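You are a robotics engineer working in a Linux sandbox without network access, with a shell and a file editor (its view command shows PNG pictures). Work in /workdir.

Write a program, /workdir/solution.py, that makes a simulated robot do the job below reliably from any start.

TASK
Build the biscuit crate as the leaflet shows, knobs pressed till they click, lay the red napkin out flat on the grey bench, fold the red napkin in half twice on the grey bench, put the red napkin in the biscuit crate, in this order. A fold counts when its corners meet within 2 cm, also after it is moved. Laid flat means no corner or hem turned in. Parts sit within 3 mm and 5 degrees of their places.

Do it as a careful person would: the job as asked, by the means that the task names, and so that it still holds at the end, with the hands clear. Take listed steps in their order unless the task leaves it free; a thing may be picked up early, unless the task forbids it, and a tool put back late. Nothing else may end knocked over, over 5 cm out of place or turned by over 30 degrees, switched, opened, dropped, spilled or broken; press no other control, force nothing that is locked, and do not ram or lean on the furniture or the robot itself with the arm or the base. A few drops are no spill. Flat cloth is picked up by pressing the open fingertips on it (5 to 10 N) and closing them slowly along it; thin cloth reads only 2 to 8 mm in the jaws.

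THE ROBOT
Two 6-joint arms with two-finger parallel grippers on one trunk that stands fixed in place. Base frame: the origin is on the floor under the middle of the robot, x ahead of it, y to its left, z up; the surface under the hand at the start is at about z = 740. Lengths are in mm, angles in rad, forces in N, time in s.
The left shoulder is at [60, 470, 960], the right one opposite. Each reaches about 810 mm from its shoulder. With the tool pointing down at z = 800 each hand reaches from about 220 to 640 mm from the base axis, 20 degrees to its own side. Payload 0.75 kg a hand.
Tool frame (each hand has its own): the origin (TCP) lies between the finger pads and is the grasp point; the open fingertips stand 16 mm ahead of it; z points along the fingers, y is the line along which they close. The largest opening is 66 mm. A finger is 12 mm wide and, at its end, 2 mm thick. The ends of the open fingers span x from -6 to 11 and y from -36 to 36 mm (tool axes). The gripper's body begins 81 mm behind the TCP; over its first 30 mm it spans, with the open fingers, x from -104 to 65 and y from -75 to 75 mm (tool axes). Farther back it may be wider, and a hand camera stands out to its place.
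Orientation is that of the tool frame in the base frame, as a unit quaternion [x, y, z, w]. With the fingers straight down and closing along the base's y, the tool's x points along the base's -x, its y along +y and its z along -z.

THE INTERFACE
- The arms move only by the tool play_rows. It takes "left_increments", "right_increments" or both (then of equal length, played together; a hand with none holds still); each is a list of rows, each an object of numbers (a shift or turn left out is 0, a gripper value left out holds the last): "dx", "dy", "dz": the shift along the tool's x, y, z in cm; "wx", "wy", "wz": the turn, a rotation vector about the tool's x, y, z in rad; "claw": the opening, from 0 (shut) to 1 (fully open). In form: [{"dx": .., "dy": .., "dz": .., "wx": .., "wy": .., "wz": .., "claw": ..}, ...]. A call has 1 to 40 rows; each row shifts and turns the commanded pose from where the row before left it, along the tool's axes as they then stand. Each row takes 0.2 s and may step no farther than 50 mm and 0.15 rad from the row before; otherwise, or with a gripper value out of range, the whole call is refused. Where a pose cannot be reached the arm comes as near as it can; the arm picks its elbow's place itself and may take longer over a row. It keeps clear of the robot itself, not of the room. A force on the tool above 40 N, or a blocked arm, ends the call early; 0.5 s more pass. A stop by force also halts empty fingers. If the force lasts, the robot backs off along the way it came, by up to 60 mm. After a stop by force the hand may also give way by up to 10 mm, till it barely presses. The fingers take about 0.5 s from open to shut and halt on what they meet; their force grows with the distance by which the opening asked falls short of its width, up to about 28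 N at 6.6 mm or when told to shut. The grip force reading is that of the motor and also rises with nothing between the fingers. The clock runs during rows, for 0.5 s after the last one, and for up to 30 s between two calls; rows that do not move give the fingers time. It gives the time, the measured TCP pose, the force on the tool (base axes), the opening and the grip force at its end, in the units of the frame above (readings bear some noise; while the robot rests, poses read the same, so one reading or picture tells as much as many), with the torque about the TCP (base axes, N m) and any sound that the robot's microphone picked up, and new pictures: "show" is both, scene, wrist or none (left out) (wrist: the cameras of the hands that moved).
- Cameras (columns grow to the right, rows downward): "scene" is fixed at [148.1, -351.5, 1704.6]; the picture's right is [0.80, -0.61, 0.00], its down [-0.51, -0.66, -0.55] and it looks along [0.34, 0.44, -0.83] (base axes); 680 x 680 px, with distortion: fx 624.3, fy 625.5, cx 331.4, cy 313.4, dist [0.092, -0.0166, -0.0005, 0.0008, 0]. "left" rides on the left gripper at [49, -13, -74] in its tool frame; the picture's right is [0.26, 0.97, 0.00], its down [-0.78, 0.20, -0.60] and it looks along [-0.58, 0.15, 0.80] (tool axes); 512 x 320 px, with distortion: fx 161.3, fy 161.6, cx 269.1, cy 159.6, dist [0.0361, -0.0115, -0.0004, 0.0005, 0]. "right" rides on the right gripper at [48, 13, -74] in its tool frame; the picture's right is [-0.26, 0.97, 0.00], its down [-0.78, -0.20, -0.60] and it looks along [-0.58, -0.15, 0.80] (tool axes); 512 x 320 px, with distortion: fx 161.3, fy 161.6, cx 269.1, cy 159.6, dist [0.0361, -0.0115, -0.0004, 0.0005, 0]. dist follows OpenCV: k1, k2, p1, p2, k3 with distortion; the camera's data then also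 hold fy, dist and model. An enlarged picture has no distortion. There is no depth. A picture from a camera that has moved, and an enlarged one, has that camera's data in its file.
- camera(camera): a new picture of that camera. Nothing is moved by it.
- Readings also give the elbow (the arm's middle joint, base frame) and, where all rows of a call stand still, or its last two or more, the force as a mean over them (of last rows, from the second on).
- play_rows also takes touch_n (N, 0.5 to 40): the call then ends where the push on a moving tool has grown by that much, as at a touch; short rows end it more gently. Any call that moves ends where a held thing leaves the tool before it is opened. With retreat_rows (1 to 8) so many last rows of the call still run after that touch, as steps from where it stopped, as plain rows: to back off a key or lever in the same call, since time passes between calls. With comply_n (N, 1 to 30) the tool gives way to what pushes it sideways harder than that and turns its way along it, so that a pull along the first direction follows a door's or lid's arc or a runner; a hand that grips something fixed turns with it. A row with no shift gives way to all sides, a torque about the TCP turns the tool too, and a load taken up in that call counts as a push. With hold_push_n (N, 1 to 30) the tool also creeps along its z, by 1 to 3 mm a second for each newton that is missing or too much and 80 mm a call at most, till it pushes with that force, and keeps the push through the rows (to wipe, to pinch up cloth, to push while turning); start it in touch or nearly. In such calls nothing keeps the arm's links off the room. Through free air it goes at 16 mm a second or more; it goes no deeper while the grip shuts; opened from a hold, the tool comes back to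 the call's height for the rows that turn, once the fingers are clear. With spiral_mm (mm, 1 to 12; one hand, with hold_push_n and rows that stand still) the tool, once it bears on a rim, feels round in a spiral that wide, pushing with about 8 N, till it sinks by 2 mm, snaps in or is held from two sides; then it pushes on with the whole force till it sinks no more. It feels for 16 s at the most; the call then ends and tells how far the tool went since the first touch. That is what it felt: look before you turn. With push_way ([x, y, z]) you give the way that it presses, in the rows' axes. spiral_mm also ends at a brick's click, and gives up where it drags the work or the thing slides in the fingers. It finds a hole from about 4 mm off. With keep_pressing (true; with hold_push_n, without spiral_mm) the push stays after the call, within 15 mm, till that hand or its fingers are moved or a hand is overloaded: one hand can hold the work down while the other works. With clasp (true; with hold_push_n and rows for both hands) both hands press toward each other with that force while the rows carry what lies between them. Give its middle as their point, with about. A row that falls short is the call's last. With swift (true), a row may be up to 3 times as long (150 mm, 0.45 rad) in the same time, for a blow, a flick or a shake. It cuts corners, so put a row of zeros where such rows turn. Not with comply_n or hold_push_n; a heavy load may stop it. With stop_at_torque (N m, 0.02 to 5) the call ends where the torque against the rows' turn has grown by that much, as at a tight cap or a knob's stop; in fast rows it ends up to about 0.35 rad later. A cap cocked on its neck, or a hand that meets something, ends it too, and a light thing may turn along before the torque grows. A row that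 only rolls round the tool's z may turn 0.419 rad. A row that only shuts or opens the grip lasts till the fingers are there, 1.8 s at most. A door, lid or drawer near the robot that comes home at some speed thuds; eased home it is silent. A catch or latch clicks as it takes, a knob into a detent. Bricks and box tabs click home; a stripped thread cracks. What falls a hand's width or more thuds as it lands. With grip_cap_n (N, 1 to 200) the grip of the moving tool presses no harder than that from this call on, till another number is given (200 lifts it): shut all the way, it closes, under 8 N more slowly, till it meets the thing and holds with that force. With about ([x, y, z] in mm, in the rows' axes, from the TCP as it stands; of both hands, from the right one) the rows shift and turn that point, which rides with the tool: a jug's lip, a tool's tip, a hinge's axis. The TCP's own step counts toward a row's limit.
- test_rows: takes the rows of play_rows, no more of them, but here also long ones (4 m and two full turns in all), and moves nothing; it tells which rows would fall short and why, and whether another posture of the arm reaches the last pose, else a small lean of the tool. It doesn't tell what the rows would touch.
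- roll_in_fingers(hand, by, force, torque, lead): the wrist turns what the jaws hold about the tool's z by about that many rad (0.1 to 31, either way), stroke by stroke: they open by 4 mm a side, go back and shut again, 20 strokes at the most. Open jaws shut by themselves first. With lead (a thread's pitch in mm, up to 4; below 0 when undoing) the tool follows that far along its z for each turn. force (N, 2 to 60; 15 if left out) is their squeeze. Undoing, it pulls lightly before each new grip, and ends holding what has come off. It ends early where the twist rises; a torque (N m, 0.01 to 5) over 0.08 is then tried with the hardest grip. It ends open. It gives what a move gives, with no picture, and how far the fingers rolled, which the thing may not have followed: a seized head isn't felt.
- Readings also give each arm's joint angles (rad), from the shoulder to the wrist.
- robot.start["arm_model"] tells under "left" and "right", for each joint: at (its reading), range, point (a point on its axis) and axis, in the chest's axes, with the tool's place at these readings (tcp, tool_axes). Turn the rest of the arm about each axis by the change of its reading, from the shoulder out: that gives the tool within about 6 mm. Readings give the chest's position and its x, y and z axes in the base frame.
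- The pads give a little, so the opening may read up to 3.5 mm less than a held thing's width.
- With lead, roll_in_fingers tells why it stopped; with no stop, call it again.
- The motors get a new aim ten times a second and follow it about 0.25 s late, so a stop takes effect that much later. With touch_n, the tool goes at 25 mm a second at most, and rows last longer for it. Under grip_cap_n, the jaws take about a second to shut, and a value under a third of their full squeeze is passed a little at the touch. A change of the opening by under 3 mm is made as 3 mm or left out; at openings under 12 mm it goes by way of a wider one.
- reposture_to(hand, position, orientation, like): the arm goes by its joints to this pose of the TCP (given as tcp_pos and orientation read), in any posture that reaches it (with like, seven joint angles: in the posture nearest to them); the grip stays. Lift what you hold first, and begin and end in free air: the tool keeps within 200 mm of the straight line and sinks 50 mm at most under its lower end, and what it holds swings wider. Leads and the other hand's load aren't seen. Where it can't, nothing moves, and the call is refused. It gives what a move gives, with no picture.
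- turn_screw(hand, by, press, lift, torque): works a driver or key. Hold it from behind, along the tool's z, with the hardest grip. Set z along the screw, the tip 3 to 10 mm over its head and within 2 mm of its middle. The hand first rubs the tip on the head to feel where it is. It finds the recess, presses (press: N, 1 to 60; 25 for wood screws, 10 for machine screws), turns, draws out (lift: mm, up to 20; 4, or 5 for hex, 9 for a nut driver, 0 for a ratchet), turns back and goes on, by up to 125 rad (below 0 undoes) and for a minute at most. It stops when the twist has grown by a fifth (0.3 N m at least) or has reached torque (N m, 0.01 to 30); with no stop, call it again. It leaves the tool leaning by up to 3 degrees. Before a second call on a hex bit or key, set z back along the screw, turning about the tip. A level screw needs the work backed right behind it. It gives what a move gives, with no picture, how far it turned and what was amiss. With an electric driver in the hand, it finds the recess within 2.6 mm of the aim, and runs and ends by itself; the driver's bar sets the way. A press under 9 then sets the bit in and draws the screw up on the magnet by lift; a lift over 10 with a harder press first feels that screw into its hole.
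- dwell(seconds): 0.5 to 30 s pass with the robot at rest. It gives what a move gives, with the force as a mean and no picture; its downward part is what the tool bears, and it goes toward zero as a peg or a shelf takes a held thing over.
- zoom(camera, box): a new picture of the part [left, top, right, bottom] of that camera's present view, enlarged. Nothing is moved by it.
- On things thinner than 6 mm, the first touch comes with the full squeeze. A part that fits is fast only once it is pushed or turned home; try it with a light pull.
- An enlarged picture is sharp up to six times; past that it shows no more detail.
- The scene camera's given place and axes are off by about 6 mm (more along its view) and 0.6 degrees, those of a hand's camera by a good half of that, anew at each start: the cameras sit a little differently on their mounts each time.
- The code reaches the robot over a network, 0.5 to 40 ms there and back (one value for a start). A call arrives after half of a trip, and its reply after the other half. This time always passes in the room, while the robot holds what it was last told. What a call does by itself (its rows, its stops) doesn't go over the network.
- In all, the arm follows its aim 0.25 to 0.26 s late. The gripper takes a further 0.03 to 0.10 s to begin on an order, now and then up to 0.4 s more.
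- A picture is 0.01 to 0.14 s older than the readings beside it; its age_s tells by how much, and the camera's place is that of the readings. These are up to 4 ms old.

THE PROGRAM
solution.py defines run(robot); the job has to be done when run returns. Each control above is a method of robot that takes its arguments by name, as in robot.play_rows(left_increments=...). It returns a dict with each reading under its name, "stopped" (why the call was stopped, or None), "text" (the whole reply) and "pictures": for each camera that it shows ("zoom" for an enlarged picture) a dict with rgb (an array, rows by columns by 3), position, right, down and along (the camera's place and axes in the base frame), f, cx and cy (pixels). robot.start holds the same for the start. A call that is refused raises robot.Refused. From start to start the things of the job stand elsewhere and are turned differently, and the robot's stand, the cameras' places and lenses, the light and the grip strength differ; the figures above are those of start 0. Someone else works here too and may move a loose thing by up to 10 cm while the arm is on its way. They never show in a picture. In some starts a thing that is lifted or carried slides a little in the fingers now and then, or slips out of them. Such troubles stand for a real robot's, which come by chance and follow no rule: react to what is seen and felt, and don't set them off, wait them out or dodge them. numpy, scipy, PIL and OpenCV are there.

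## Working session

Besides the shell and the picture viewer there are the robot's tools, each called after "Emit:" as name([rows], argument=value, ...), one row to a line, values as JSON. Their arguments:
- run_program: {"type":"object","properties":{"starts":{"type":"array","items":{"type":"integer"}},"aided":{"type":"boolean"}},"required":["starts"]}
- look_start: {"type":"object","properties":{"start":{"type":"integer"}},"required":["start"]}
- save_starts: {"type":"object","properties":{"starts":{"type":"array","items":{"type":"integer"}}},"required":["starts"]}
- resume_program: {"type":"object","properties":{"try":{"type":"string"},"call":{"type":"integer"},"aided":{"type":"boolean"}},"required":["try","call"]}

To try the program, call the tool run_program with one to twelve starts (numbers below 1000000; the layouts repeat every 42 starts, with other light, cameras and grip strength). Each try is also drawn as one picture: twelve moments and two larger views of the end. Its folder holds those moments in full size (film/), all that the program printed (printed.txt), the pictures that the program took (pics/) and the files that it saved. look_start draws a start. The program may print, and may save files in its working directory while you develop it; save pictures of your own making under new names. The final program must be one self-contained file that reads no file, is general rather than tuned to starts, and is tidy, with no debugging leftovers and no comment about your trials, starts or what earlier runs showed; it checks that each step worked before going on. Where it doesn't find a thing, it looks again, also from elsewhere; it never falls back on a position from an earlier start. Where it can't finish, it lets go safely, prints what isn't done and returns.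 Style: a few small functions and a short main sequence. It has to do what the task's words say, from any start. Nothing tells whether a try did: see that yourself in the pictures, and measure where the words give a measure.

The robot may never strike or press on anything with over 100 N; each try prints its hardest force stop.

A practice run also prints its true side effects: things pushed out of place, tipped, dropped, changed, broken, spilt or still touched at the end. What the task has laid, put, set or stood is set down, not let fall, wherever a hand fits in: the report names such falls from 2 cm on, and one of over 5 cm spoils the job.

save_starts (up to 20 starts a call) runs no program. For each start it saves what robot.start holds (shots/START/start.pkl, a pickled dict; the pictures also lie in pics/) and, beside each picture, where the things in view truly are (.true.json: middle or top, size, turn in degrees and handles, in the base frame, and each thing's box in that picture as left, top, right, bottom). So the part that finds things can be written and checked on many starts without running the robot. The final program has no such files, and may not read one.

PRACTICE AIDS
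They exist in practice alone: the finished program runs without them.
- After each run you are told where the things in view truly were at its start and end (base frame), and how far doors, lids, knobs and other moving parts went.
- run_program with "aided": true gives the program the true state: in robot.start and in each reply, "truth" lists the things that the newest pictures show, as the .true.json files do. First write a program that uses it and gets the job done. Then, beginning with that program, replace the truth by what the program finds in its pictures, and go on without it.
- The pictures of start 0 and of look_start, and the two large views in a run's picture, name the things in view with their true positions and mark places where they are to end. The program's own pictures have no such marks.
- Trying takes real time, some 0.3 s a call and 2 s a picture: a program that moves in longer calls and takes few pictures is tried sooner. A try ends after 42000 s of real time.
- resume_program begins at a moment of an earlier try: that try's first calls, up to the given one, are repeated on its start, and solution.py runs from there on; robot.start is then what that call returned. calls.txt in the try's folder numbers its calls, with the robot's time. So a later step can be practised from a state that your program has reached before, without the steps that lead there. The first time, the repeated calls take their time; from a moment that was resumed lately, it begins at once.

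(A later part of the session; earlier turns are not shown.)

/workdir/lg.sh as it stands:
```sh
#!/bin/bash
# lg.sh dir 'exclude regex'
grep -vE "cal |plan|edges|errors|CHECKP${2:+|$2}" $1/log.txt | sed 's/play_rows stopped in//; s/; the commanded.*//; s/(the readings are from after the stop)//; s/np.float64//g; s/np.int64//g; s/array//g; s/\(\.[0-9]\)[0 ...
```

View /workdir/tmp/m1.jpg

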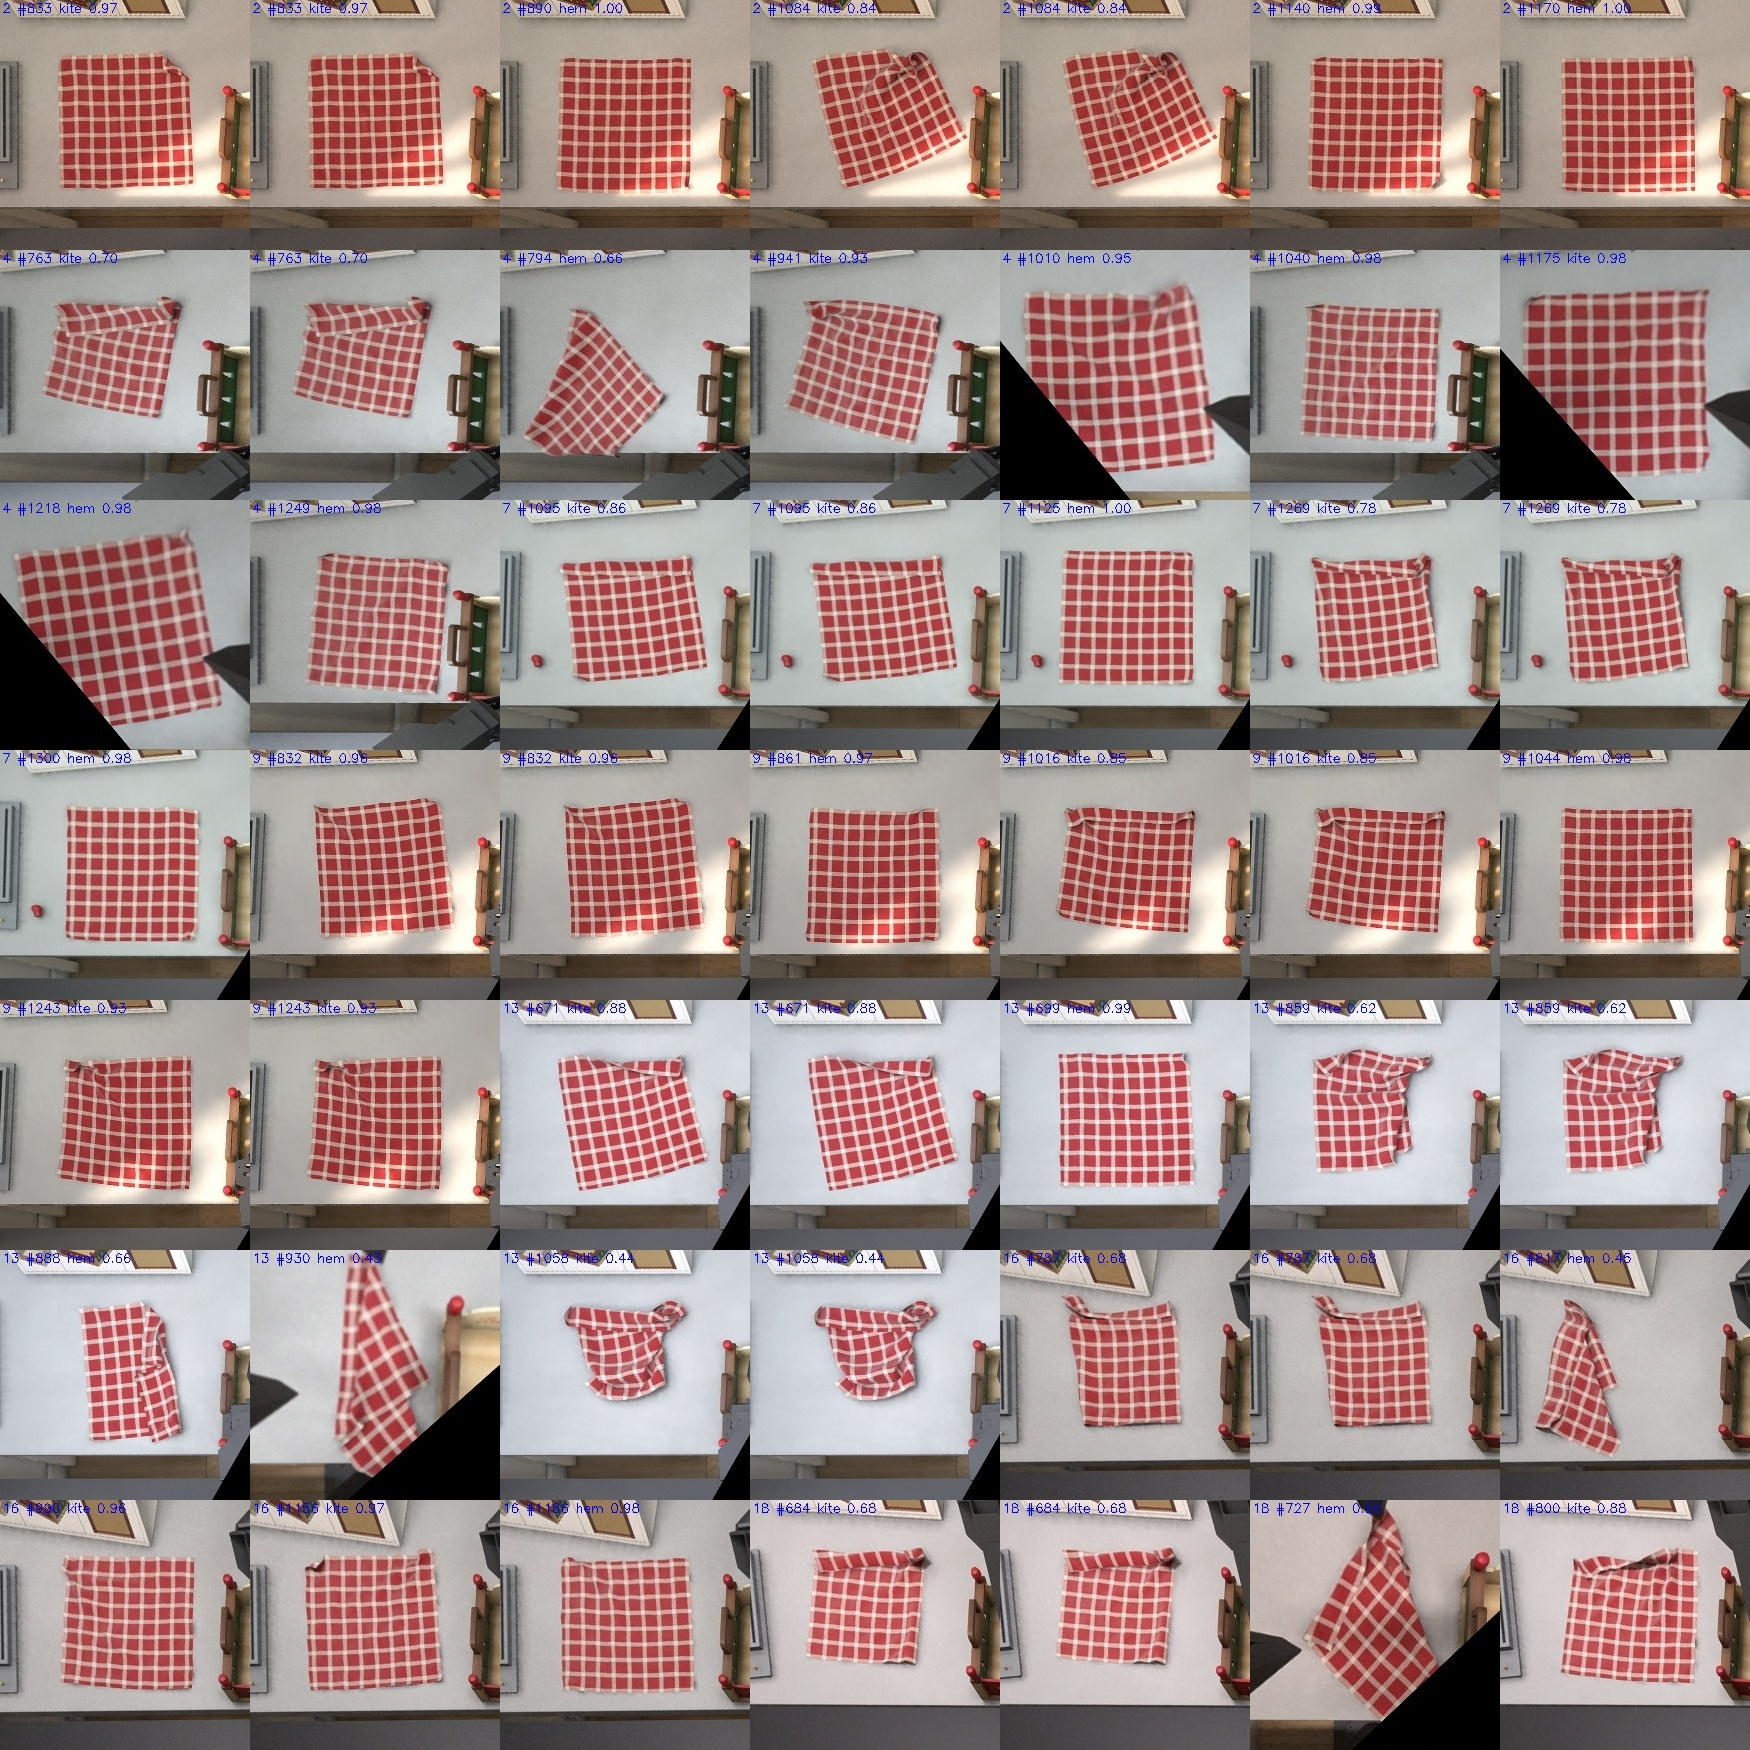

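```bash
cd /workdir; cat lib/k_knobs.py
```

```text
# ---------------------------------------------------------------- knobs

STATIONS = (([-100, 30, 0], 175, 68), ([-100, -150, 0], 130, 70), ([20, -20, 0], 150, 75), ([-70, -310, 0], 125, 68))    # from the board
PEG_OUT = PEG_TOP - POST_TOP - 8         # how far a peg stands out of its rail


def hand_points(opening):
    """Points all over the hand, in tool axes."""
    points = [block(*[np.linspace(a, b, (b - a) // 9 + 2) for a, b in box]) for box in HAND_BOXES]
    for z in np.r_[17:-10:-3, -10:-70:-8]:
        back, front, thick = (np.interp(z, [-45, -25, 0, 17], v) for v in ([-28, -20, -9, -1.5], [30, 24, 15, 9], [27, 22, 10, 2]))
        ys = opening / 2 + np.linspace(0, thick, 4)
        points.append(block(np.linspace(back, front, 6), np.r_[ys, -ys], [z]))
    return np.vstack(points)


def relief(things):
    """A function that tells how far points stay above the bench and the things on it."""
    heights = np.full((1800, 1200), BENCH, np.float32)
    for points in sorted((apply(t.T, v) for t in things for v in t.shape.vertices), key=lambda p: p[:, 2].max()):
        cv2.fillConvexPoly(heights, cv2.convexHull((points[:, :2] + [0, 900]).round().astype(np.int32)), points[:, 2].max())
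    heights = cv2.dilate(heights, np.ones((3, 3)))
    return lambda p: (p[:, 2] - heights[(p[:, 1] + 900).astype(int), p[:, 0].astype(int).clip(0)]).min()


def knob_at(head, tilt, toward):
    """The pose of a knob with its head at a point, tipped by tilt toward a heading."""
    return frame(head, turn(Z, toward) @ turn(Y, tilt)) @ frame(-BULB)


def tilt_of(T):
    return np.degrees(np.arccos(np.clip(T[2, 2], -1, 1)))


def match_knob(views, place, cell=0.7, half=48):
    """Rough poses of a knob near a place, the likeliest first: its outline is tried in all attitudes on the red in each picture."""
    span, patches = (np.arange(-half, half) + 0.5) * cell, []
    for picture, eye in views:
        sight = unit(place - eye.T[:3, 3])
        axes = np.array([unit(np.cross(sight, X)), unit(np.cross(sight, np.cross(sight, X)))])
        at = picture.project(place + span[None, :, None] * axes[0] + span[:, None, None] * axes[1], eye.T) - 0.5
        sign = 2 * picture.likeness("red") - 1 + 0.5 * picture.likeness("robot")
        patches.append((axes, cv2.remap(sign, at.astype(np.float32), None, cv2.INTER_LINEAR)))
    trials, rows = [], np.vstack([axes for axes, _ in patches] + [0.15 * Z])
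    for tilt, toward in [(0, 0)] + list(itertools.product((82, 102, 125, 163), range(0, 360, 12))):
        T, score, offsets = knob_at(np.zeros(3), tilt, toward), 0, []
        for axes, sign in patches:
            outline = np.zeros((60, 60), np.float32)
            for vertices in KNOB.vertices:
                cv2.fillConvexPoly(outline, cv2.convexHull(((apply(T, vertices) @ axes.T / cell + 29.5) * 8).astype(np.int32)), 1, shift=3)
            _, top, _, corner = cv2.minMaxLoc(cv2.matchTemplate(sign, outline, cv2.TM_CCORR))
            score, offsets = score + top, offsets + list((np.array(corner) + 30 - half) * cell)
        trials.append((score, shifted(T, place + np.linalg.lstsq(rows, offsets + [0], rcond=None)[0])))
    poses = []
    for _, T in sorted(trials, key=lambda trial: -trial[0]):
        if all(T[:3, 2] @ other[:3, 2] < 0.85 for other in poses):
            poses.append(T)
    return poses[:4]


def red_spots(cell, picture, eye):
    """The places of the small red patches on the bench that belong to nothing known."""
    known = [thing for thing in cell.built if thing.shape.colour in ("red", "cream")]
    taken = paint(known, lambda p: picture.project(p, eye), eye, tuple(picture.size)) >= 0
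    mask = (picture.likeness("red") > 0.5) & ~ndimage.binary_dilation(taken, iterations=4)
    _, _, stats, middles = cv2.connectedComponentsWithStats(mask.astype(np.uint8))
    low, high = (picture.on_level(middles[1:], eye, BENCH + up) for up in (14, 30))
    places = np.where(np.all(np.abs(apply(inv(cell.rack.T), high)[:, :2]) < [121, 68], axis=1, keepdims=True), high, low)
    areas = stats[1:, 4] * (apply(inv(eye), places)[:, 2] / picture.f) ** 2
    return [(area, p) for p, area in zip(places, areas) if 90 < area < 1500 and 225 < p[0] < 640 and -70 < p[1] < cell.left.wall + 20]


def spot_knobs(cell, station):
    """Places where loose knobs may lie, the likeliest first, as the left hand and the scene camera see them."""
    arm = cell.left
    offset, bearing, elevation = STATIONS[station % len(STATIONS)]
    target = apply(cell.rack.T, offset)
    arm.swing(aimed(arm, target, 320, bearing, elevation))
    arm.grip(OPENING, 1)
    spots = [spot for picture, eye in cell.views([target + block([-200, 300], [-400, 300], [0])], [arm]) for spot in red_spots(cell, picture, eye.T)]
    places = []
    for _, place in sorted(spots, key=lambda spot: abs(np.log(spot[0] / 480))):
        if all(np.linalg.norm(place - other) > 20 for other in places):
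            places.append(place)
    log('spots', np.array(places)[:, :2].ravel() if places else None)
    return places


def measure_knob(cell, place):
    """The knob at a place, seen from two sides; None if there is none."""
    arm, views, bearings = cell.left, [], []
    for turned, elevation in ((55, 62), (-55, 62), (0, 60), (110, 66), (-110, 66), (0, 85), (180, 70)):
        bearing = heading(arm.shoulder - place) + turned
        T = aimed(arm, place, 230, bearing, elevation, -0.4 * turned)
        if len(views) < 2 and arm.posture(T) is not None:
            arm.swing(T)
            arm.grip(OPENING, 1)
            views += cell.views([place + block([-26, 26], [-26, 26], [0])], [arm], scene=False)
    knobs = []
    for T in match_knob(views, place):
        knobs.append(Guess(T, KNOB, 3, (10, 10, 0)))
        cell.fit([(picture, Guess(eye.T, None, 1, 0.15)) for picture, eye in views], knobs[-1:], CLOSE)
    knob = max(knobs, key=lambda k: k.share)
    draw('knob', views, [knob], cell.things)
    log('knob', place, [round(k.share, 2) for k in knobs], apply(knob.T, 14 * Z), 'tilt', np.degrees(np.arccos(knob.T[2, 2])), heading(knob.T[:, 2]))
    return knob if knob.share > 0.35 else None


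def knob_hold(lean, flip, depth, spin=0):
    return frame(BULB, turn(Z, spin) @ turn(Y, lean) @ pointing_down(flip)) @ frame([-3, 0, -depth])


def knob_holds(arm, T, things, rise=0.0):
    """For each way to hold a knob, the easiest tool pose at which the hand has it at T: its cost, the pose, and the posture above it."""
    T = knob_at(apply(T, BULB), tilt_of(T), heading(T[:, 2]))
    hand, room_over, best = hand_points(30), relief(things), {}
    for *way, spin in itertools.product(range(0, 180, 6), (0, 180), (10.5, 13), range(0, 360, 10)):
        pose = T @ knob_hold(*way, spin)
        slant = 180 - tilt_of(pose)
        if slant < 68 and abs(pose[2, 1]) < 0.52 and (room := room_over(apply(pose, hand)) + rise) > -2.5:
            cost = (slant / 35) ** 2 + 6 * pose[2, 1] ** 2 + np.exp(1 - 0.5 * room) * 0.5 + 0.4 * (way[2] > 11)
            least = best.get(tuple(way), (np.inf,))[0]
            if cost < least and cost + (way_up := column(arm, pose, CARRY))[0] < least:
                best[tuple(way)] = cost + way_up[0], pose, way_up[1]
    return best


def plan_knob(cell, takes, seats):
    """The easiest move of a knob to any of the seats: cost, tool pose to take it, tool pose on it, and its pose at the end."""
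    plans = [(np.inf, None, None, None)]
    for ends in (knob_holds(cell.left, seat, cell.things + [Guess(cell.rack.T, BOARD)]) for seat in seats):
        plans += [(cost + ends[way][0] + 0.3 * np.abs(q - ends[way][2]).max() + cell.chance.uniform(0, 0.4),
                   pose, knob_hold(*way), ends[way][1] @ inv(knob_hold(*way))) for way, (cost, pose, q) in takes.items() if way in ends]
    return min(plans, key=lambda plan: plan[0])


def knob_takes(cell, knob, places):
    """The ways to take a knob from where it lies. The bench is taken to be as high as the knob's underside."""
    things = cell.things + [Guess(cell.rack.T, BOARD)]
    rise = np.clip(-relief(things)(knob.corners[np.argsort(knob.corners[:, 2])[:1]]), -2, 4)
    others = [Guess(knob_at(p, 0, 0), KNOB) for p in places if np.linalg.norm((p - apply(knob.T, 14 * Z))[:2]) > 20]
    log('rise', rise)
    return knob_holds(cell.left, knob.T, things + others, rise)


def take_knob(cell, knob, pose):
    """Picks a knob up with the tool at this pose. False if it was not there, or did not stay in the fingers."""
    arm = cell.left
    swing_over(arm, pose, CARRY)
    arm.move(shifted(pose, 32 * Z), width=31, step=15, rest=1)
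    arm.settle()
    views = cell.views([knob.corners], [arm], scene=False)
    head = apply(knob.expect(knob.T, 3, (6, 6, 0)).T, BULB)
    cell.fit(views, [knob], (5,) + CLOSE)
    draw('pick', views, [knob], cell.things)
    log('pick', knob.share, apply(knob.T, BULB) - head, deg(gap(knob.prior, knob.T))[3:], 'tool', pose[:3, 2], pose[:3, 0])
    pose = shifted(pose, apply(knob.T, BULB) - head)
    if knob.share > 0.3 and arm.move(shifted(pose, 20 * Z), pose, step=5, rest=2):
        rep(arm, 'at')
        arm.grip(0, 6)
        rep(arm, 'shut')
        arm.rise(arm.goal[2, 3] + 20, 6)
    arm.rise(CARRY)
    return 15 < arm.width < 26


def watch_knob(cell, knob, seat):
    """Fits the knob to what both hands see of it over its peg. False if it, or the crate, is not to be seen there."""
    rail = min((t for t in cell.built if t.shape is RAIL), key=lambda t: np.linalg.norm(t.T[:3, 3] - seat[:3, 3]))
    anchors = [Guess(cell.base.T, BASE), Guess(rail.T, RAIL, (0.3, 0.3, 0.2), 0.1)]
    views = cell.views([np.vstack([knob.corners, seat[:3, 3] + block([-14, 14], [-14, 14], [-12])])], cell.arms, scene=False, trust=2)
    fit(views, [knob.expect(knob.T, 2.5, (7, 7, 0))] + anchors, [t for t in cell.built if t is not rail], (5,) + CLOSE)
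    draw('peg', views, [knob] + anchors, [t for t in cell.built if t is not rail])
    arm = cell.left #D
    log('  peg', knob.share, [round(a.share, 2) for a in anchors], 'moved', deg(gap(knob.prior, knob.T)), 'off', knob.T[:3, 3] - seat[:3, 3], 'axis', np.degrees(knob.T[:2, 2]), 'err', gap(arm.goal, arm.pose)[:3], 'F', arm.force)
    return knob.share > 0.2 and max(anchor.share for anchor in anchors) > 0.25


def set_on_peg(cell, knob, hold, seat):
    """Lowers the knob in the left hand on to its peg and lets go. False if it does not go on."""
    arm = cell.left

    def look():
        knob.T = arm.pose @ inv(hold)
        return watch_knob(cell, knob, seat) and arm.width > 12

    over = lambda up: shifted(seat @ hold, up * Z)
    is_on = lambda: knob.T[2, 3] - seat[2, 3] < PEG_OUT - 4 and np.linalg.norm((knob.T - seat)[:2, 3]) < 2.5
    swing_over(arm, over(0), CARRY)
    for _ in range(5):
        for up, step in ((PEG_OUT + 14, 8), (PEG_OUT + 5, 3)):
            arm.move(over(arm.goal[2, 3] - over(0)[2, 3] - 3), over(up), step=step, rest=1)
            arm.settle()
            if not look():
                return False
            hold = inv(knob.T) @ arm.pose
        arm.move(over(PEG_OUT + 3), over(1), step=1.5, rest=2)
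        look()
        if not is_on():
            wiggle(arm, 3, 0)
            look()
        if is_on():
            arm.relax(1)
            arm.grip(31)
            arm.rise(CARRY, 15)
            return True
        arm.rise(over(PEG_OUT + 35)[2, 3], 6)
    return False


def press_ways(cell, knob):
    """The ways to set the tips of the nearly shut fingers on top of a knob: cost, arm and tool pose."""
    hand, room_over = hand_points(4), relief([thing for thing in cell.things if thing is not knob])
    for lean, flip, spin in itertools.product(range(0, 41, 4), (0, 180), range(0, 360, 15)):
        R = turn(Z, spin) @ turn(Y, lean) @ pointing_down(flip)
        pose = frame(apply(knob.T, 28 * Z), R) @ frame([np.clip(25 * R[2, 0], -4.5, 4.5) - 3.75, 0, -TIP - 1])
        if room_over(apply(pose, hand)) > 8:
            for arm in cell.arms:
                yield (lean / 10) ** 2 + column(arm, pose, CARRY)[0] + 1.5 * (arm is cell.right), arm, pose


def press_knob(cell, knob):
    """Presses a knob that sits on its peg, harder and harder. True if it clicked."""
    cost, arm, pose = min(press_ways(cell, knob), key=lambda way: way[0])
    log('press plan', cost, arm.side, pose[:3, 2], pose[:3, 1])
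    clicks = arm.clicks
    if arm is cell.right:
        park(cell.left)
    swing_over(arm, pose, CARRY)
    arm.move(shifted(pose, 25 * Z), width=40, step=12, rest=1)
    arm.settle()
    seen = Guess(knob.T, KNOB, (3, 3, 0.5), 0)
    views = cell.views([knob.corners], [arm], scene=False)
    fit(views, [seen], [t for t in cell.things if t is not knob], (5,) + CLOSE)
    draw('press', views, [seen], [t for t in cell.things if t is not knob])
    log('  press look', seen.share, gap(knob.T, seen.T)[:3])
    if seen.share > 0.3:
        pose = shifted(pose, gap(knob.T, seen.T)[:3])
        arm.move(shifted(pose, 12 * Z), width=4, step=5, rest=3)
        arm.settle()
        arm.move(shifted(pose, -2 * Z), step=3, rest=1)
        for force in (6, 10, 14, 18, 21, 24):
            ran = arm.lean_on(-force * Z)
            log('  lean', force, 'off', gap(pose, arm.pose)[:3], 'F', arm.force, 'w', arm.width)
            if not ran or arm.clicks > clicks or arm.pose[2, 3] < pose[2, 3] - 9:
                break
        arm.lean_on(0 * Z)
    arm.rise(CARRY, 12)
    if arm is cell.right:
        watch_from(cell, -110)
    return arm.clicks > clicks


def lay_knob(cell, pose):
    """Sets the knob in the left hand down, with the tool at about this pose."""
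    arm = cell.left
    swing_over(arm, pose, CARRY)
    arm.move(shifted(pose, 25 * Z), step=15)
    arm.move(shifted(pose, -3 * Z), step=4, rest=2)
    arm.play([arm.goal] * 6, np.linspace(22, 34, 6))
    arm.rise(CARRY, 15)


def shift_knob(cell, knob, takes, places):
    """Lays a knob that cannot be taken for a peg on the empty board, where it can: on its side if possible, else as it lies now."""
    spots = [apply(cell.rack.T, [-85, y, 22]) for y in (17.5, -25, 55)]
    spot = next((spot for spot in spots if all(np.linalg.norm((spot - place)[:2]) > 38 for place in places)), spots[0])
    for tilt in (82, tilt_of(knob.T)):
        cost, pose, hold, seat = plan_knob(cell, takes, [knob_at(spot + 7 * (tilt < 45) * Z, tilt, toward) for toward in (90, 180, 270)])
        log('plan rest', tilt, cost)
        if cost < 8.5:
            break
    if cost < np.inf and take_knob(cell, knob, pose):
        lay_knob(cell, seat @ hold)


def fit_knob(cell, knob, places, pegs):
    """Brings a knob on to one of the pegs, or to a better place for that. True if it is on."""
    takes = knob_takes(cell, knob, places)
    cost, pose, hold, seat = plan_knob(cell, takes, [cell.base.T @ peg for peg in pegs])
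    log('plan', cost)
    if cost > 8.5:
        return shift_knob(cell, knob, takes, places)
    if not take_knob(cell, knob, pose):
        return False
    log('seat', seat[:3, 3], 'tool', (seat @ hold)[:3, 2], (seat @ hold)[:3, 0])
    with contextlib.suppress(Failed):
        if set_on_peg(cell, knob, hold, seat):
            cell.built[knob] = min(pegs, key=lambda peg: np.linalg.norm(apply(cell.base.T, peg[:3, 3]) - seat[:3, 3]))
            cell.things.append(knob)
            cell.place_crate(cell.base.T)
            return True
    cell.left.rise(CARRY)
    if cell.left.width > 12:
        lay_knob(cell, pose)


def fit_knobs(cell):
    """Sets a knob on each peg and presses it home. Gives the number of knobs that did not click."""
    pegs, tried, loose = [frame([x, y, POST_TOP + 8]) for x in (-PITCH, PITCH) for y in (-PITCH, PITCH)], [], 0
    watch_from(cell, -110)
    for _ in range(20):
        pegs = [peg for peg in pegs if not any(np.allclose(peg, place) for place in cell.built.values())]
        if not pegs:
            return loose
        log('== knob', len(pegs))
        places, clicks = spot_knobs(cell, len(tried)), cell.left.clicks
        place = min(places, key=lambda p: sum(np.linalg.norm(p - other) < 20 for other in tried), default=None)
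        knob = None if place is None else measure_knob(cell, place)
        find_crate(cell)
        if knob is None or not fit_knob(cell, knob, places, pegs):
            tried.append(np.zeros(3) if place is None else place)
        elif not (cell.left.clicks > clicks or any(press_knob(cell, knob) for _ in range(3))):
            log('NO CLICK')
            loose += 1
    raise Failed("not all knobs are on")
```

```bash
cd /workdir; ./lg.sh runs/101_start34 'watch|misfit|crate [0-9] 0.[4-9]|shut|lifted|best fit' | awk '$1>200' | cut -c1-130 | grep -vE "SOUND|take 0" | head -70
```

```text
 209 #207    TRUTH green fir side [496. 290. 796.]
 231 #229    TRUTH green fir side [406. 217. 775.]
 236 #236 == part green 0 -1
 240 #240 RETRY <lambda> a side or a rail is not where it was
 250 #250 find part 0.91 [495.9 367.7 745.7] [-0.  0.  1.]
 259 #257    TRUTH green fir side [493. 394. 795.]
 281 #279    TRUTH green fir side [401. -13. 775.]
 286 #286 == part brown 0 1
 318 #322 == part brown 0 -1
 352 #359 == knob 4
 355 #363 spots [291.1 344.7 330.3 267.7 327.4 417.2 284.1 461.6]
 362 #369 knob [291.1 344.7 754. ] [0.84, 0.34, 0.23, 0.29] [291.2 344.  751.3] tilt 1.15 6.25
 362 #370 rise 2.88
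 373 #374 pick 0.84 [-0.1 -0.7 -0.5] [ 0.4 -1.1 -0. ] tool [-0.1  0.  -1. ] [-0.9  0.4  0.1]
 375 #375 at l p [295.8 342.  765.7] err [0.6 0.3 1.1] [-0.  -0.2 -0. ] F [ 2.6 -0.8  5. ] w 30.70
 378 #377    TRUTH red corner knob [289. 371. 772.]
 380 #378 seat [292.9 194.  806.6] tool [-0.1  0.1 -1. ] [-0.7  0.7  0.1]
 384 #383   peg 0.46 [0.66, 0.73] moved [ 0.8  0.6 -0.3  0.2  0.6 -0. ] off [ 1.8  0.9 27.6] axis [ 0.4 -0.1] err [0.9 0.3 2.9] F 
 387 #387   peg 0.41 [0.65, 0.74] moved [ 0.   0.1 -0.3 -0.1 -0.4  0. ] off [ 0.2 -0.  16.3] axis [-0.4  0.1] err [ 0.2 -0.1  0.5]
 391 #390   peg 0.41 [0.75, 0.77] moved [-0.2  0.5  0.9  0.  -1.2  0. ] off [-0.3 -0.2  2.1] axis [-1.1  0.2] err [-0.1 -0.6  0.2]
 398 #397   press look 0.92 [-1.7 -1.1  0. ]
 404 #401   lean 6 off [ 1.5 -1.9  0.8] F [ 1.8 -2.9 17.1] w 3.50
 405 #402   lean 10 off [ 1.  -2.3  0.2] F [ 1.1 -1.1 17.8] w 3.70
 406 #403   lean 14 off [ 1.2 -1.4 -0.2] F [ 4.8 -4.4 25.7] w 3.50
 410 #405 == knob 3
 412 #409 spots [330.1 267.9 327.4 417.4 284.1 461.2]
 419 #415 knob [330.1 267.9 754. ] [0.88, 0.28, 0.2, 0.31] [330.1 269.1 759.8] tilt 0.64 3.54
 419 #416 rise 2.36
 430 #420 pick 0.90 [-0.3 -0.4  0.7] [ 0.  -1.1  0. ] tool [-0. -0. -1.] [-0.9  0.4  0. ]
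 432 #421 at l p [333.  266.2 775.1] err [ 0.4 -1.3  0.4] [-0.5 -0.3  0.1] F [ 3.5 -1.   5.7] w 31.00
 435 #423    TRUTH red corner knob [329. 296. 780.]
 436 #424 seat [287.  -35.8 806.6] tool [ 0.  0. -1.] [-0.4  0.9  0. ]
 442 #429   peg 0.77 [0.75, 0.85] moved [ 0.5  1.6 -2.7  0.6 -0.4  0. ] off [ 0.6  1.7 22.2] axis [-0.6 -0.7] err [ 0.   0.1 -0.1]
 444 #433   peg 0.70 [0.85, 0.91] moved [ 0.2  0.3 -0.2  0.4 -0.1 -0. ] off [-0.4  0.4 15.8] axis [ 0.1 -0.3] err [-0.5  0.2  0. ]
 448 #436   peg 0.67 [0.9, 0.86] moved [-0.2  0.7 -0.1  2.4  0.8  0. ] off [-0.4  0.8  1.2] axis [ 0.7 -2.3] err [-0.2  0.2  0.3] 
 455 #443   press look 0.82 [-0.8 -1.6  0. ]
 462 #447   lean 6 off [ 0.4 -1.7  1.5] F [-0.2 -0.8 18.1] w 3.40
 465 #449 == knob 2
 468 #453 spots [326.1 418.3 284.1 461.2]
 476 #460 knob [326.1 418.3 754. ] [0.86, 0.29, 0.41, 0.25] [325.1 412.2 755.5] tilt 81.76 -46.18
 476 #461 rise 3.27
 484 #466 pick 1.00 [ 0.  -0.5  0.5] [ 0.4  0.4 -0.2] tool [-0.4  0.4 -0.8] [-0.6  0.6  0.6]
 487 #467 at l p [334.6 402.4 763.9] err [ 1.1 -0.6  0.3] [ 0.  -0.4  0. ] F [-6.5  2.1  4.8] w 31.00
 490 #469    TRUTH red corner knob [326. 439. 779.]
 491 #470 seat [523.2 188.1 806.6] tool [ 0.2 -0.7 -0.7] [-0.2  0.7 -0.7]
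 497 #475   peg 0.85 [0.71, 0.93] moved [ 1.8  0.8 -1.2  0.7  0.5  0. ] off [ 2.   1.7 23.5] axis [ 0.3 -0.9] err [ 0.2  0.8 -0.3]
 500 #479   peg 0.87 [0.71, 0.93] moved [ 0.2  0.1  0.1  0.7 -0.3 -0. ] off [ 0.3  1.  16.1] axis [ 0.  -0.9] err [0.3 0.7 0.1] F 
 503 #482   peg 0.75 [0.7, 0.95] moved [-0.2  0.1 -0.2 -0.   0.3 -0. ] off [ 0.  -0.   1.3] axis [0.2 0.2] err [ 0.2 -0.1  0.5] F 
 512 #489   press look 0.84 [-1.8 -0.6  0. ]
 518 #493   lean 6 off [ 1.8  0.2 -0.1] F [ 5.  -1.3 15.7] w 3.50
 520 #494   lean 10 off [ 1.1 -0.  -1. ] F [ 4.2 -2.3 21.4] w 3.50
 524 #496 == knob 1
 527 #500 spots [284.1 461.2]
 535 #507 knob [284.1 461.2 754. ] [0.59, 0.3, 0.25, 0.33] [281.3 466.7 748.2] tilt 99.99 -84.66
 535 #508 rise 3.68
 544 #513 pick 0.48 [0.5 0.3 0.5] [-0.1 -0.2  1.1] tool [-0.2  0.6 -0.8] [-0.  -0.8 -0.6]
 547 #514 at l p [287.3 456.4 760.8] err [ 2.3 -1.3  1. ] [-0.2 -0.3 -0. ] F [-6.7  2.   6.8] w 30.70
 550 #516    TRUTH red corner knob [286. 495. 770.]
 552 #517 seat [517.  -41.8 806.6] tool [ 0.2 -0.8 -0.5] [ 0.1 -0.5  0.9]
 555 #518    TRUTH red star side [317.  26. 775.]
 555 #518    TRUTH green fir side [ 418. -102.  775.]
 555 #518    TRUTH green fir side [445. 126. 775.]
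 555 #518    TRUTH cream arched side [545.  -2. 786.]
 555 #518    TRUTH crate base [431.  12. 779.]
 558 #522   peg 0.41 [0.14, 0.01] moved [-0.   0.3 -1.8 -2.  -0.4  0. ] off [ 6.5 -2.2 59.1] axis [-0.6  4.3] err [ 6.2 -1.8 35.3]
 562 #524    TRUTH red star side [212. 266. 774.]
 562 #524    TRUTH green fir side [300. 128. 774.]
 562 #524    TRUTH green fir side [349. 352. 776.]
 562 #524    TRUTH cream arched side [437. 215. 787.]
 562 #524    TRUTH crate base [324. 240. 779.]
```

```bash
cd /workdir; ls; wc -l lib/*.py; cat lib/o_fold.py
```

```text
exp
exp0.py
fake.py
last.sh
lastn.sh
lg.sh
lib
lib_v1
lib_v10
lib_v11
lib_v12
lib_v13
lib_v2
lib_v3
lib_v4
lib_v5
lib_v6
lib_v7
lib_v8
lib_v9
lk.py
load.py
mk.sh
mock.py
montage.py
pics
runs
shots
show.py
solution.py
start0
strip.py
sub.py
t1.py
t10.py
t11.py
t12.py
t13.py
t14.py
t15.py
t16.py
t17.py
t18.py
t19.py
t2.py
t20.py
t21.py
t22.py
t23.py
t24.py
t25.py
t26.py
t27.py
t28.py
t29.py
t3.py
t30.py
t31.py
t32.py
t4.py
t5.py
t6.py
t7.py
t8.py
t9.py
tmp
    81 lib/a_geom.py
    38 lib/base0.py
    84 lib/c_eye.py
    65 lib/d_shape.py
   117 lib/dev.py
   178 lib/e_fit.py
    35 lib/f_parts.py
   278 lib/g_arm.py
   104 lib/h_cell.py
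    30 lib/i_find.py
   266 lib/j_crate.py
   318 lib/k_knobs.py
   187 lib/l_napkin.py
   282 lib/m_hold.py
   207 lib/n_flat.py
   151 lib/o_fold.py
    81 lib/p_main.py
  2502 total


# ---------------------------------------------------------------- folding the napkin and putting it in

STRIP_AT = frame(MIDDLE + 15 * Y, turn(Z, -90))     # x points from the crease to the hems
CRATE_ASIDE = frame([378, -402, BENCH], turn(Z, -3))


def neat(look, layers):
    """Whether the napkin lies as one rectangle of the size that so many layers make, with the squares of its top layer in their rows."""
    corners, places = look.box(), look.squares(0.42)
    excess = np.sort(np.linalg.norm(corners - np.roll(corners, 1, axis=0), axis=1)) - SIDE / np.array([2, 2, layers / 2, layers / 2])
    numbers, steps = grid_of(places)
    bends = places - numbers @ steps
    regular = len(np.unique(numbers[np.linalg.norm(bends - np.median(bends, axis=0), axis=1) < 9], axis=0))
    log('NEAT', layers, excess, 'squares', len(places), 'regular', regular, np.sort(np.linalg.norm(bends - np.median(bends, axis=0), axis=1))[-6:])
    if ORACLE[0] is not None: return ORACLE[0] #D
    return regular >= 64 / layers - 2 and np.all(excess > -12) and np.all(excess < [14, 16, 20, 26])


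def laid_corners(cell, layers):
    """The corners of the napkin, which has to lie flat or neatly folded."""
    look = find_napkin(cell, (450, 0), 290)
    gaps(cell.robot, 'laid%d' % layers, layers)
    if not (neat(look, layers) if layers > 1 else lies_flat(look)):
        raise Failed("the napkin is not neatly folded")
    return look.box()


def pinch_middle(cell, corners, layers):
    """Pinches up a ridge across the middle of the napkin, with a hand at each end of it."""
    ends, opening = np.array([corners[2:].mean(0), corners[:2].mean(0)]), P.get('opening', 44)
    across = unit(ends[0] - ends[1])
    inward, stances = heading(across) - 90, {}
    for arm, end in zip(cell.arms, ends):
        inner, leans = side_of(arm) * (3 - 2 * layers), -side_of(arm) * np.arange(0.2 * layers - 0.1, 0.65, 0.1)
        _, stances[arm], arm.inner = footing(cell, arm, end - P.get('inset', 20) * side_of(arm) * across, inward, opening, [inner], leans)
        if stances[arm] is None:
            raise Failed("the napkin is out of reach")
        swing_over(arm, posed(stances[arm]), HOVER)
    nip(stances, opening, 2 * layers)
    gaps(cell.robot, 'pinched')
    peek(stances, 'up')
    return got_hold(*stances)


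def lay_double(cell, layers):
    """Lifts the ridge till both halves hang side by side, and draws them down on to the bench toward the robot."""
    starts = {arm: stance_of(arm) for arm in cell.arms}
    span = np.linalg.norm(np.subtract(*starts.values())[:2])
    lean = lambda arm, k: tipped(side_of(arm) * Y, 0.2 * layers - 0.1) + tipped(-X, k * P.get('lean', 0.5 if layers == 1 else 0.12))
    route = lambda *stops: {arm: [holding(arm, [x, side_of(arm) * span / 2, BENCH + up], 0, lean(arm, k)) for x, up, k in stops] for arm in starts}
    glide({arm: [moved(start, 140 * Z)] for arm, start in starts.items()}, 12, 0)
    glide(route((560, 190, 0)), 14, 4)
    gaps(cell.robot, 'hung')
    glide(route((545, 150, 0), (490, 110, 0.3), (430, 55, 0.7), (385, 26, 1), (350, 17, 1)), 10, 2)
    gaps(cell.robot, 'down')
    peek(cell.arms, 'down')
    glide({arm: [moved(stance_of(arm), [-8, 0, 3])] for arm in cell.arms}, 3, 2, 24, grip_cap_n=200)
    glide({arm: [moved(stance_of(arm), [-22, 0, 18]), moved(stance_of(arm), [-22, 0, 90])] for arm in cell.arms}, 10)
    gaps(cell.robot, 'out')


def turn_strip(cell, corners):
    """Turns the once folded napkin on the bench till one of its ends is toward the robot and its hems are on the right."""
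    sides = corners - np.roll(corners, 1, axis=0)
    start = frame(corners.mean(0), turn(Z, wrap(heading(max(sides, key=np.linalg.norm)) + 135, 180) - 45))
    poses = [nudged(start, k * gap(start, STRIP_AT)) @ np.diag([1, 1 + 0.02 * k, 1, 1]) for k in np.linspace(0, 1, 10)]
    slide({arm: [eased(arm, np.r_[apply(T, spot)[:2], BENCH + 3, tipped(side_of(arm) * Y, 0.28), yaw + heading(T[:, 0])]) for T in poses]
           for arm, spot, yaw in ((cell.left, (0, 110, 0), 90), (cell.right, (-30, -120, 0), 45))})


def fold(cell, layers):
    for _ in range(5):
        corners = laid_corners(cell, layers)
        if layers == 2 and not (in_place(corners) and np.linalg.norm(corners[3] - corners[0]) < 0.7 * SIDE):
            turn_strip(cell, corners)
        elif pinch_middle(cell, corners, layers):
            return lay_double(cell, layers)
    raise Failed("the napkin is not folded")


def take_folded(cell):
    """Takes the folded napkin by the place where its four corners meet, having drawn it to where the hand can stand upright there."""
    arm = cell.right
    for _ in range(5 * (P.get('way') == 'B')):
        corners = laid_corners(cell, 4)
        crease = corners[[0, 3]].mean(0)
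        inward = heading(corners.mean(0) - crease)
        if scoop(cell, {arm: (crease, inward)}, 36, 4, {arm: -1}, {arm: 0}):
            gaps(cell.robot, 'scooped')
            now = stance_of(arm)[:3]
            return glide({arm: [holding(arm, now + along * level(inward) + up * Z, inward) for along, up in ((20, 50), (80, 130), (90, 290))]}, 12)
    for _ in range(5):
        corners = laid_corners(cell, 4)
        inward, by = heading(corners[3] - corners[1]), [490, -115, BENCH + 1] - corners[1]
        if np.linalg.norm(by) > 50:
            lead = max(corners, key=lambda corner: corner @ by)
            first = holding(arm, lead + 42 * unit(corners.mean(0) - lead) + 3 * Z, heading(lead - arm.shoulder) + 90 * arm.inner)
            slide({arm: [first, eased(arm, moved(first, by))]})
        elif scoop(cell, {arm: (corners[1], inward)}, 54, 4, {arm: 1}, {arm: 0}):
            gaps(cell.robot, 'scooped')
            now = stance_of(arm)[:3]
            return glide({arm: [holding(arm, now + along * level(inward) + up * Z, inward) for along, up in ((25, 60), (110, 180), (120, 290))]}, 12)
    raise Failed("the folded napkin is not taken up")


def put_in(cell):
    """Lays the hanging napkin down from one corner of the crate toward the opposite one."""
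    arm = cell.right

    def route(*stops):
        diagonal = cell.base.T @ frame(FLOOR * Z, turn(Z, 0 if P.get('way') == 'B' else 135))
        return {arm: [holding(arm, apply(diagonal, [along, 0, up]), heading(diagonal[:, 0])) for along, up in stops]}

    take_folded(cell)
    gaps(cell.robot, 'hang')
    glide(route((70, 320)))
    watch_from(cell, 100)
    find_crate(cell)
    if P.get('way') == 'B':
        glide(route((80, 240), (92, 165)), 10, 3)
        glide(route((90, 135), (55, 112), (10, 78), (-30, 40), (-48, 15)), 8, 2)
    else:
        glide(route((70, 320), (100, 215)), 10, 3)
        glide(route((100, 190), (62, 140), (15, 88), (-26, 44), (-44, 13)), 8, 2)
    gaps(cell.robot, 'laid', cam='left')
    peek([arm], 'laid', 90)
    roll_out([arm], heading(cell.base.T[:, 0]) - (180 if P.get('way') == 'B' else 45), 20 if P.get('way') == 'B' else 28, 20 if P.get('way') == 'B' else 24, 180)
    look = look_in_crate(cell)
    gaps(cell.robot, 'in', 4, 'right')
    if not neat(look, 4):
        raise Failed("the napkin does not lie folded in the crate")


def look_in_crate(cell):
    return look_over(cell, cell.right, cell.base.T[:3, 3], 150, FLOOR + 3)


def take_out(cell):
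    """Sees to it that the napkin is not in the crate."""
    for _ in range(6):
        back_off([cell.right], 180)
        look = look_in_crate(cell)
        inside = look.points[np.abs(apply(inv(cell.base.T), look.points)[:, :2]).max(1) < 110]
        if len(inside) * DOT ** 2 < 0.03 * SIDE ** 2:
            return
        spot = 0.6 * cell.base.T[:3, 3] + 0.4 * cell.chance.choice(inside)
        if pluck(cell, cell.right, spot, FLOOR + 2) and got_hold(cell.right):
            trail(cell.right, (320, 150), (500, -150))
            let_go(cell.right)
```

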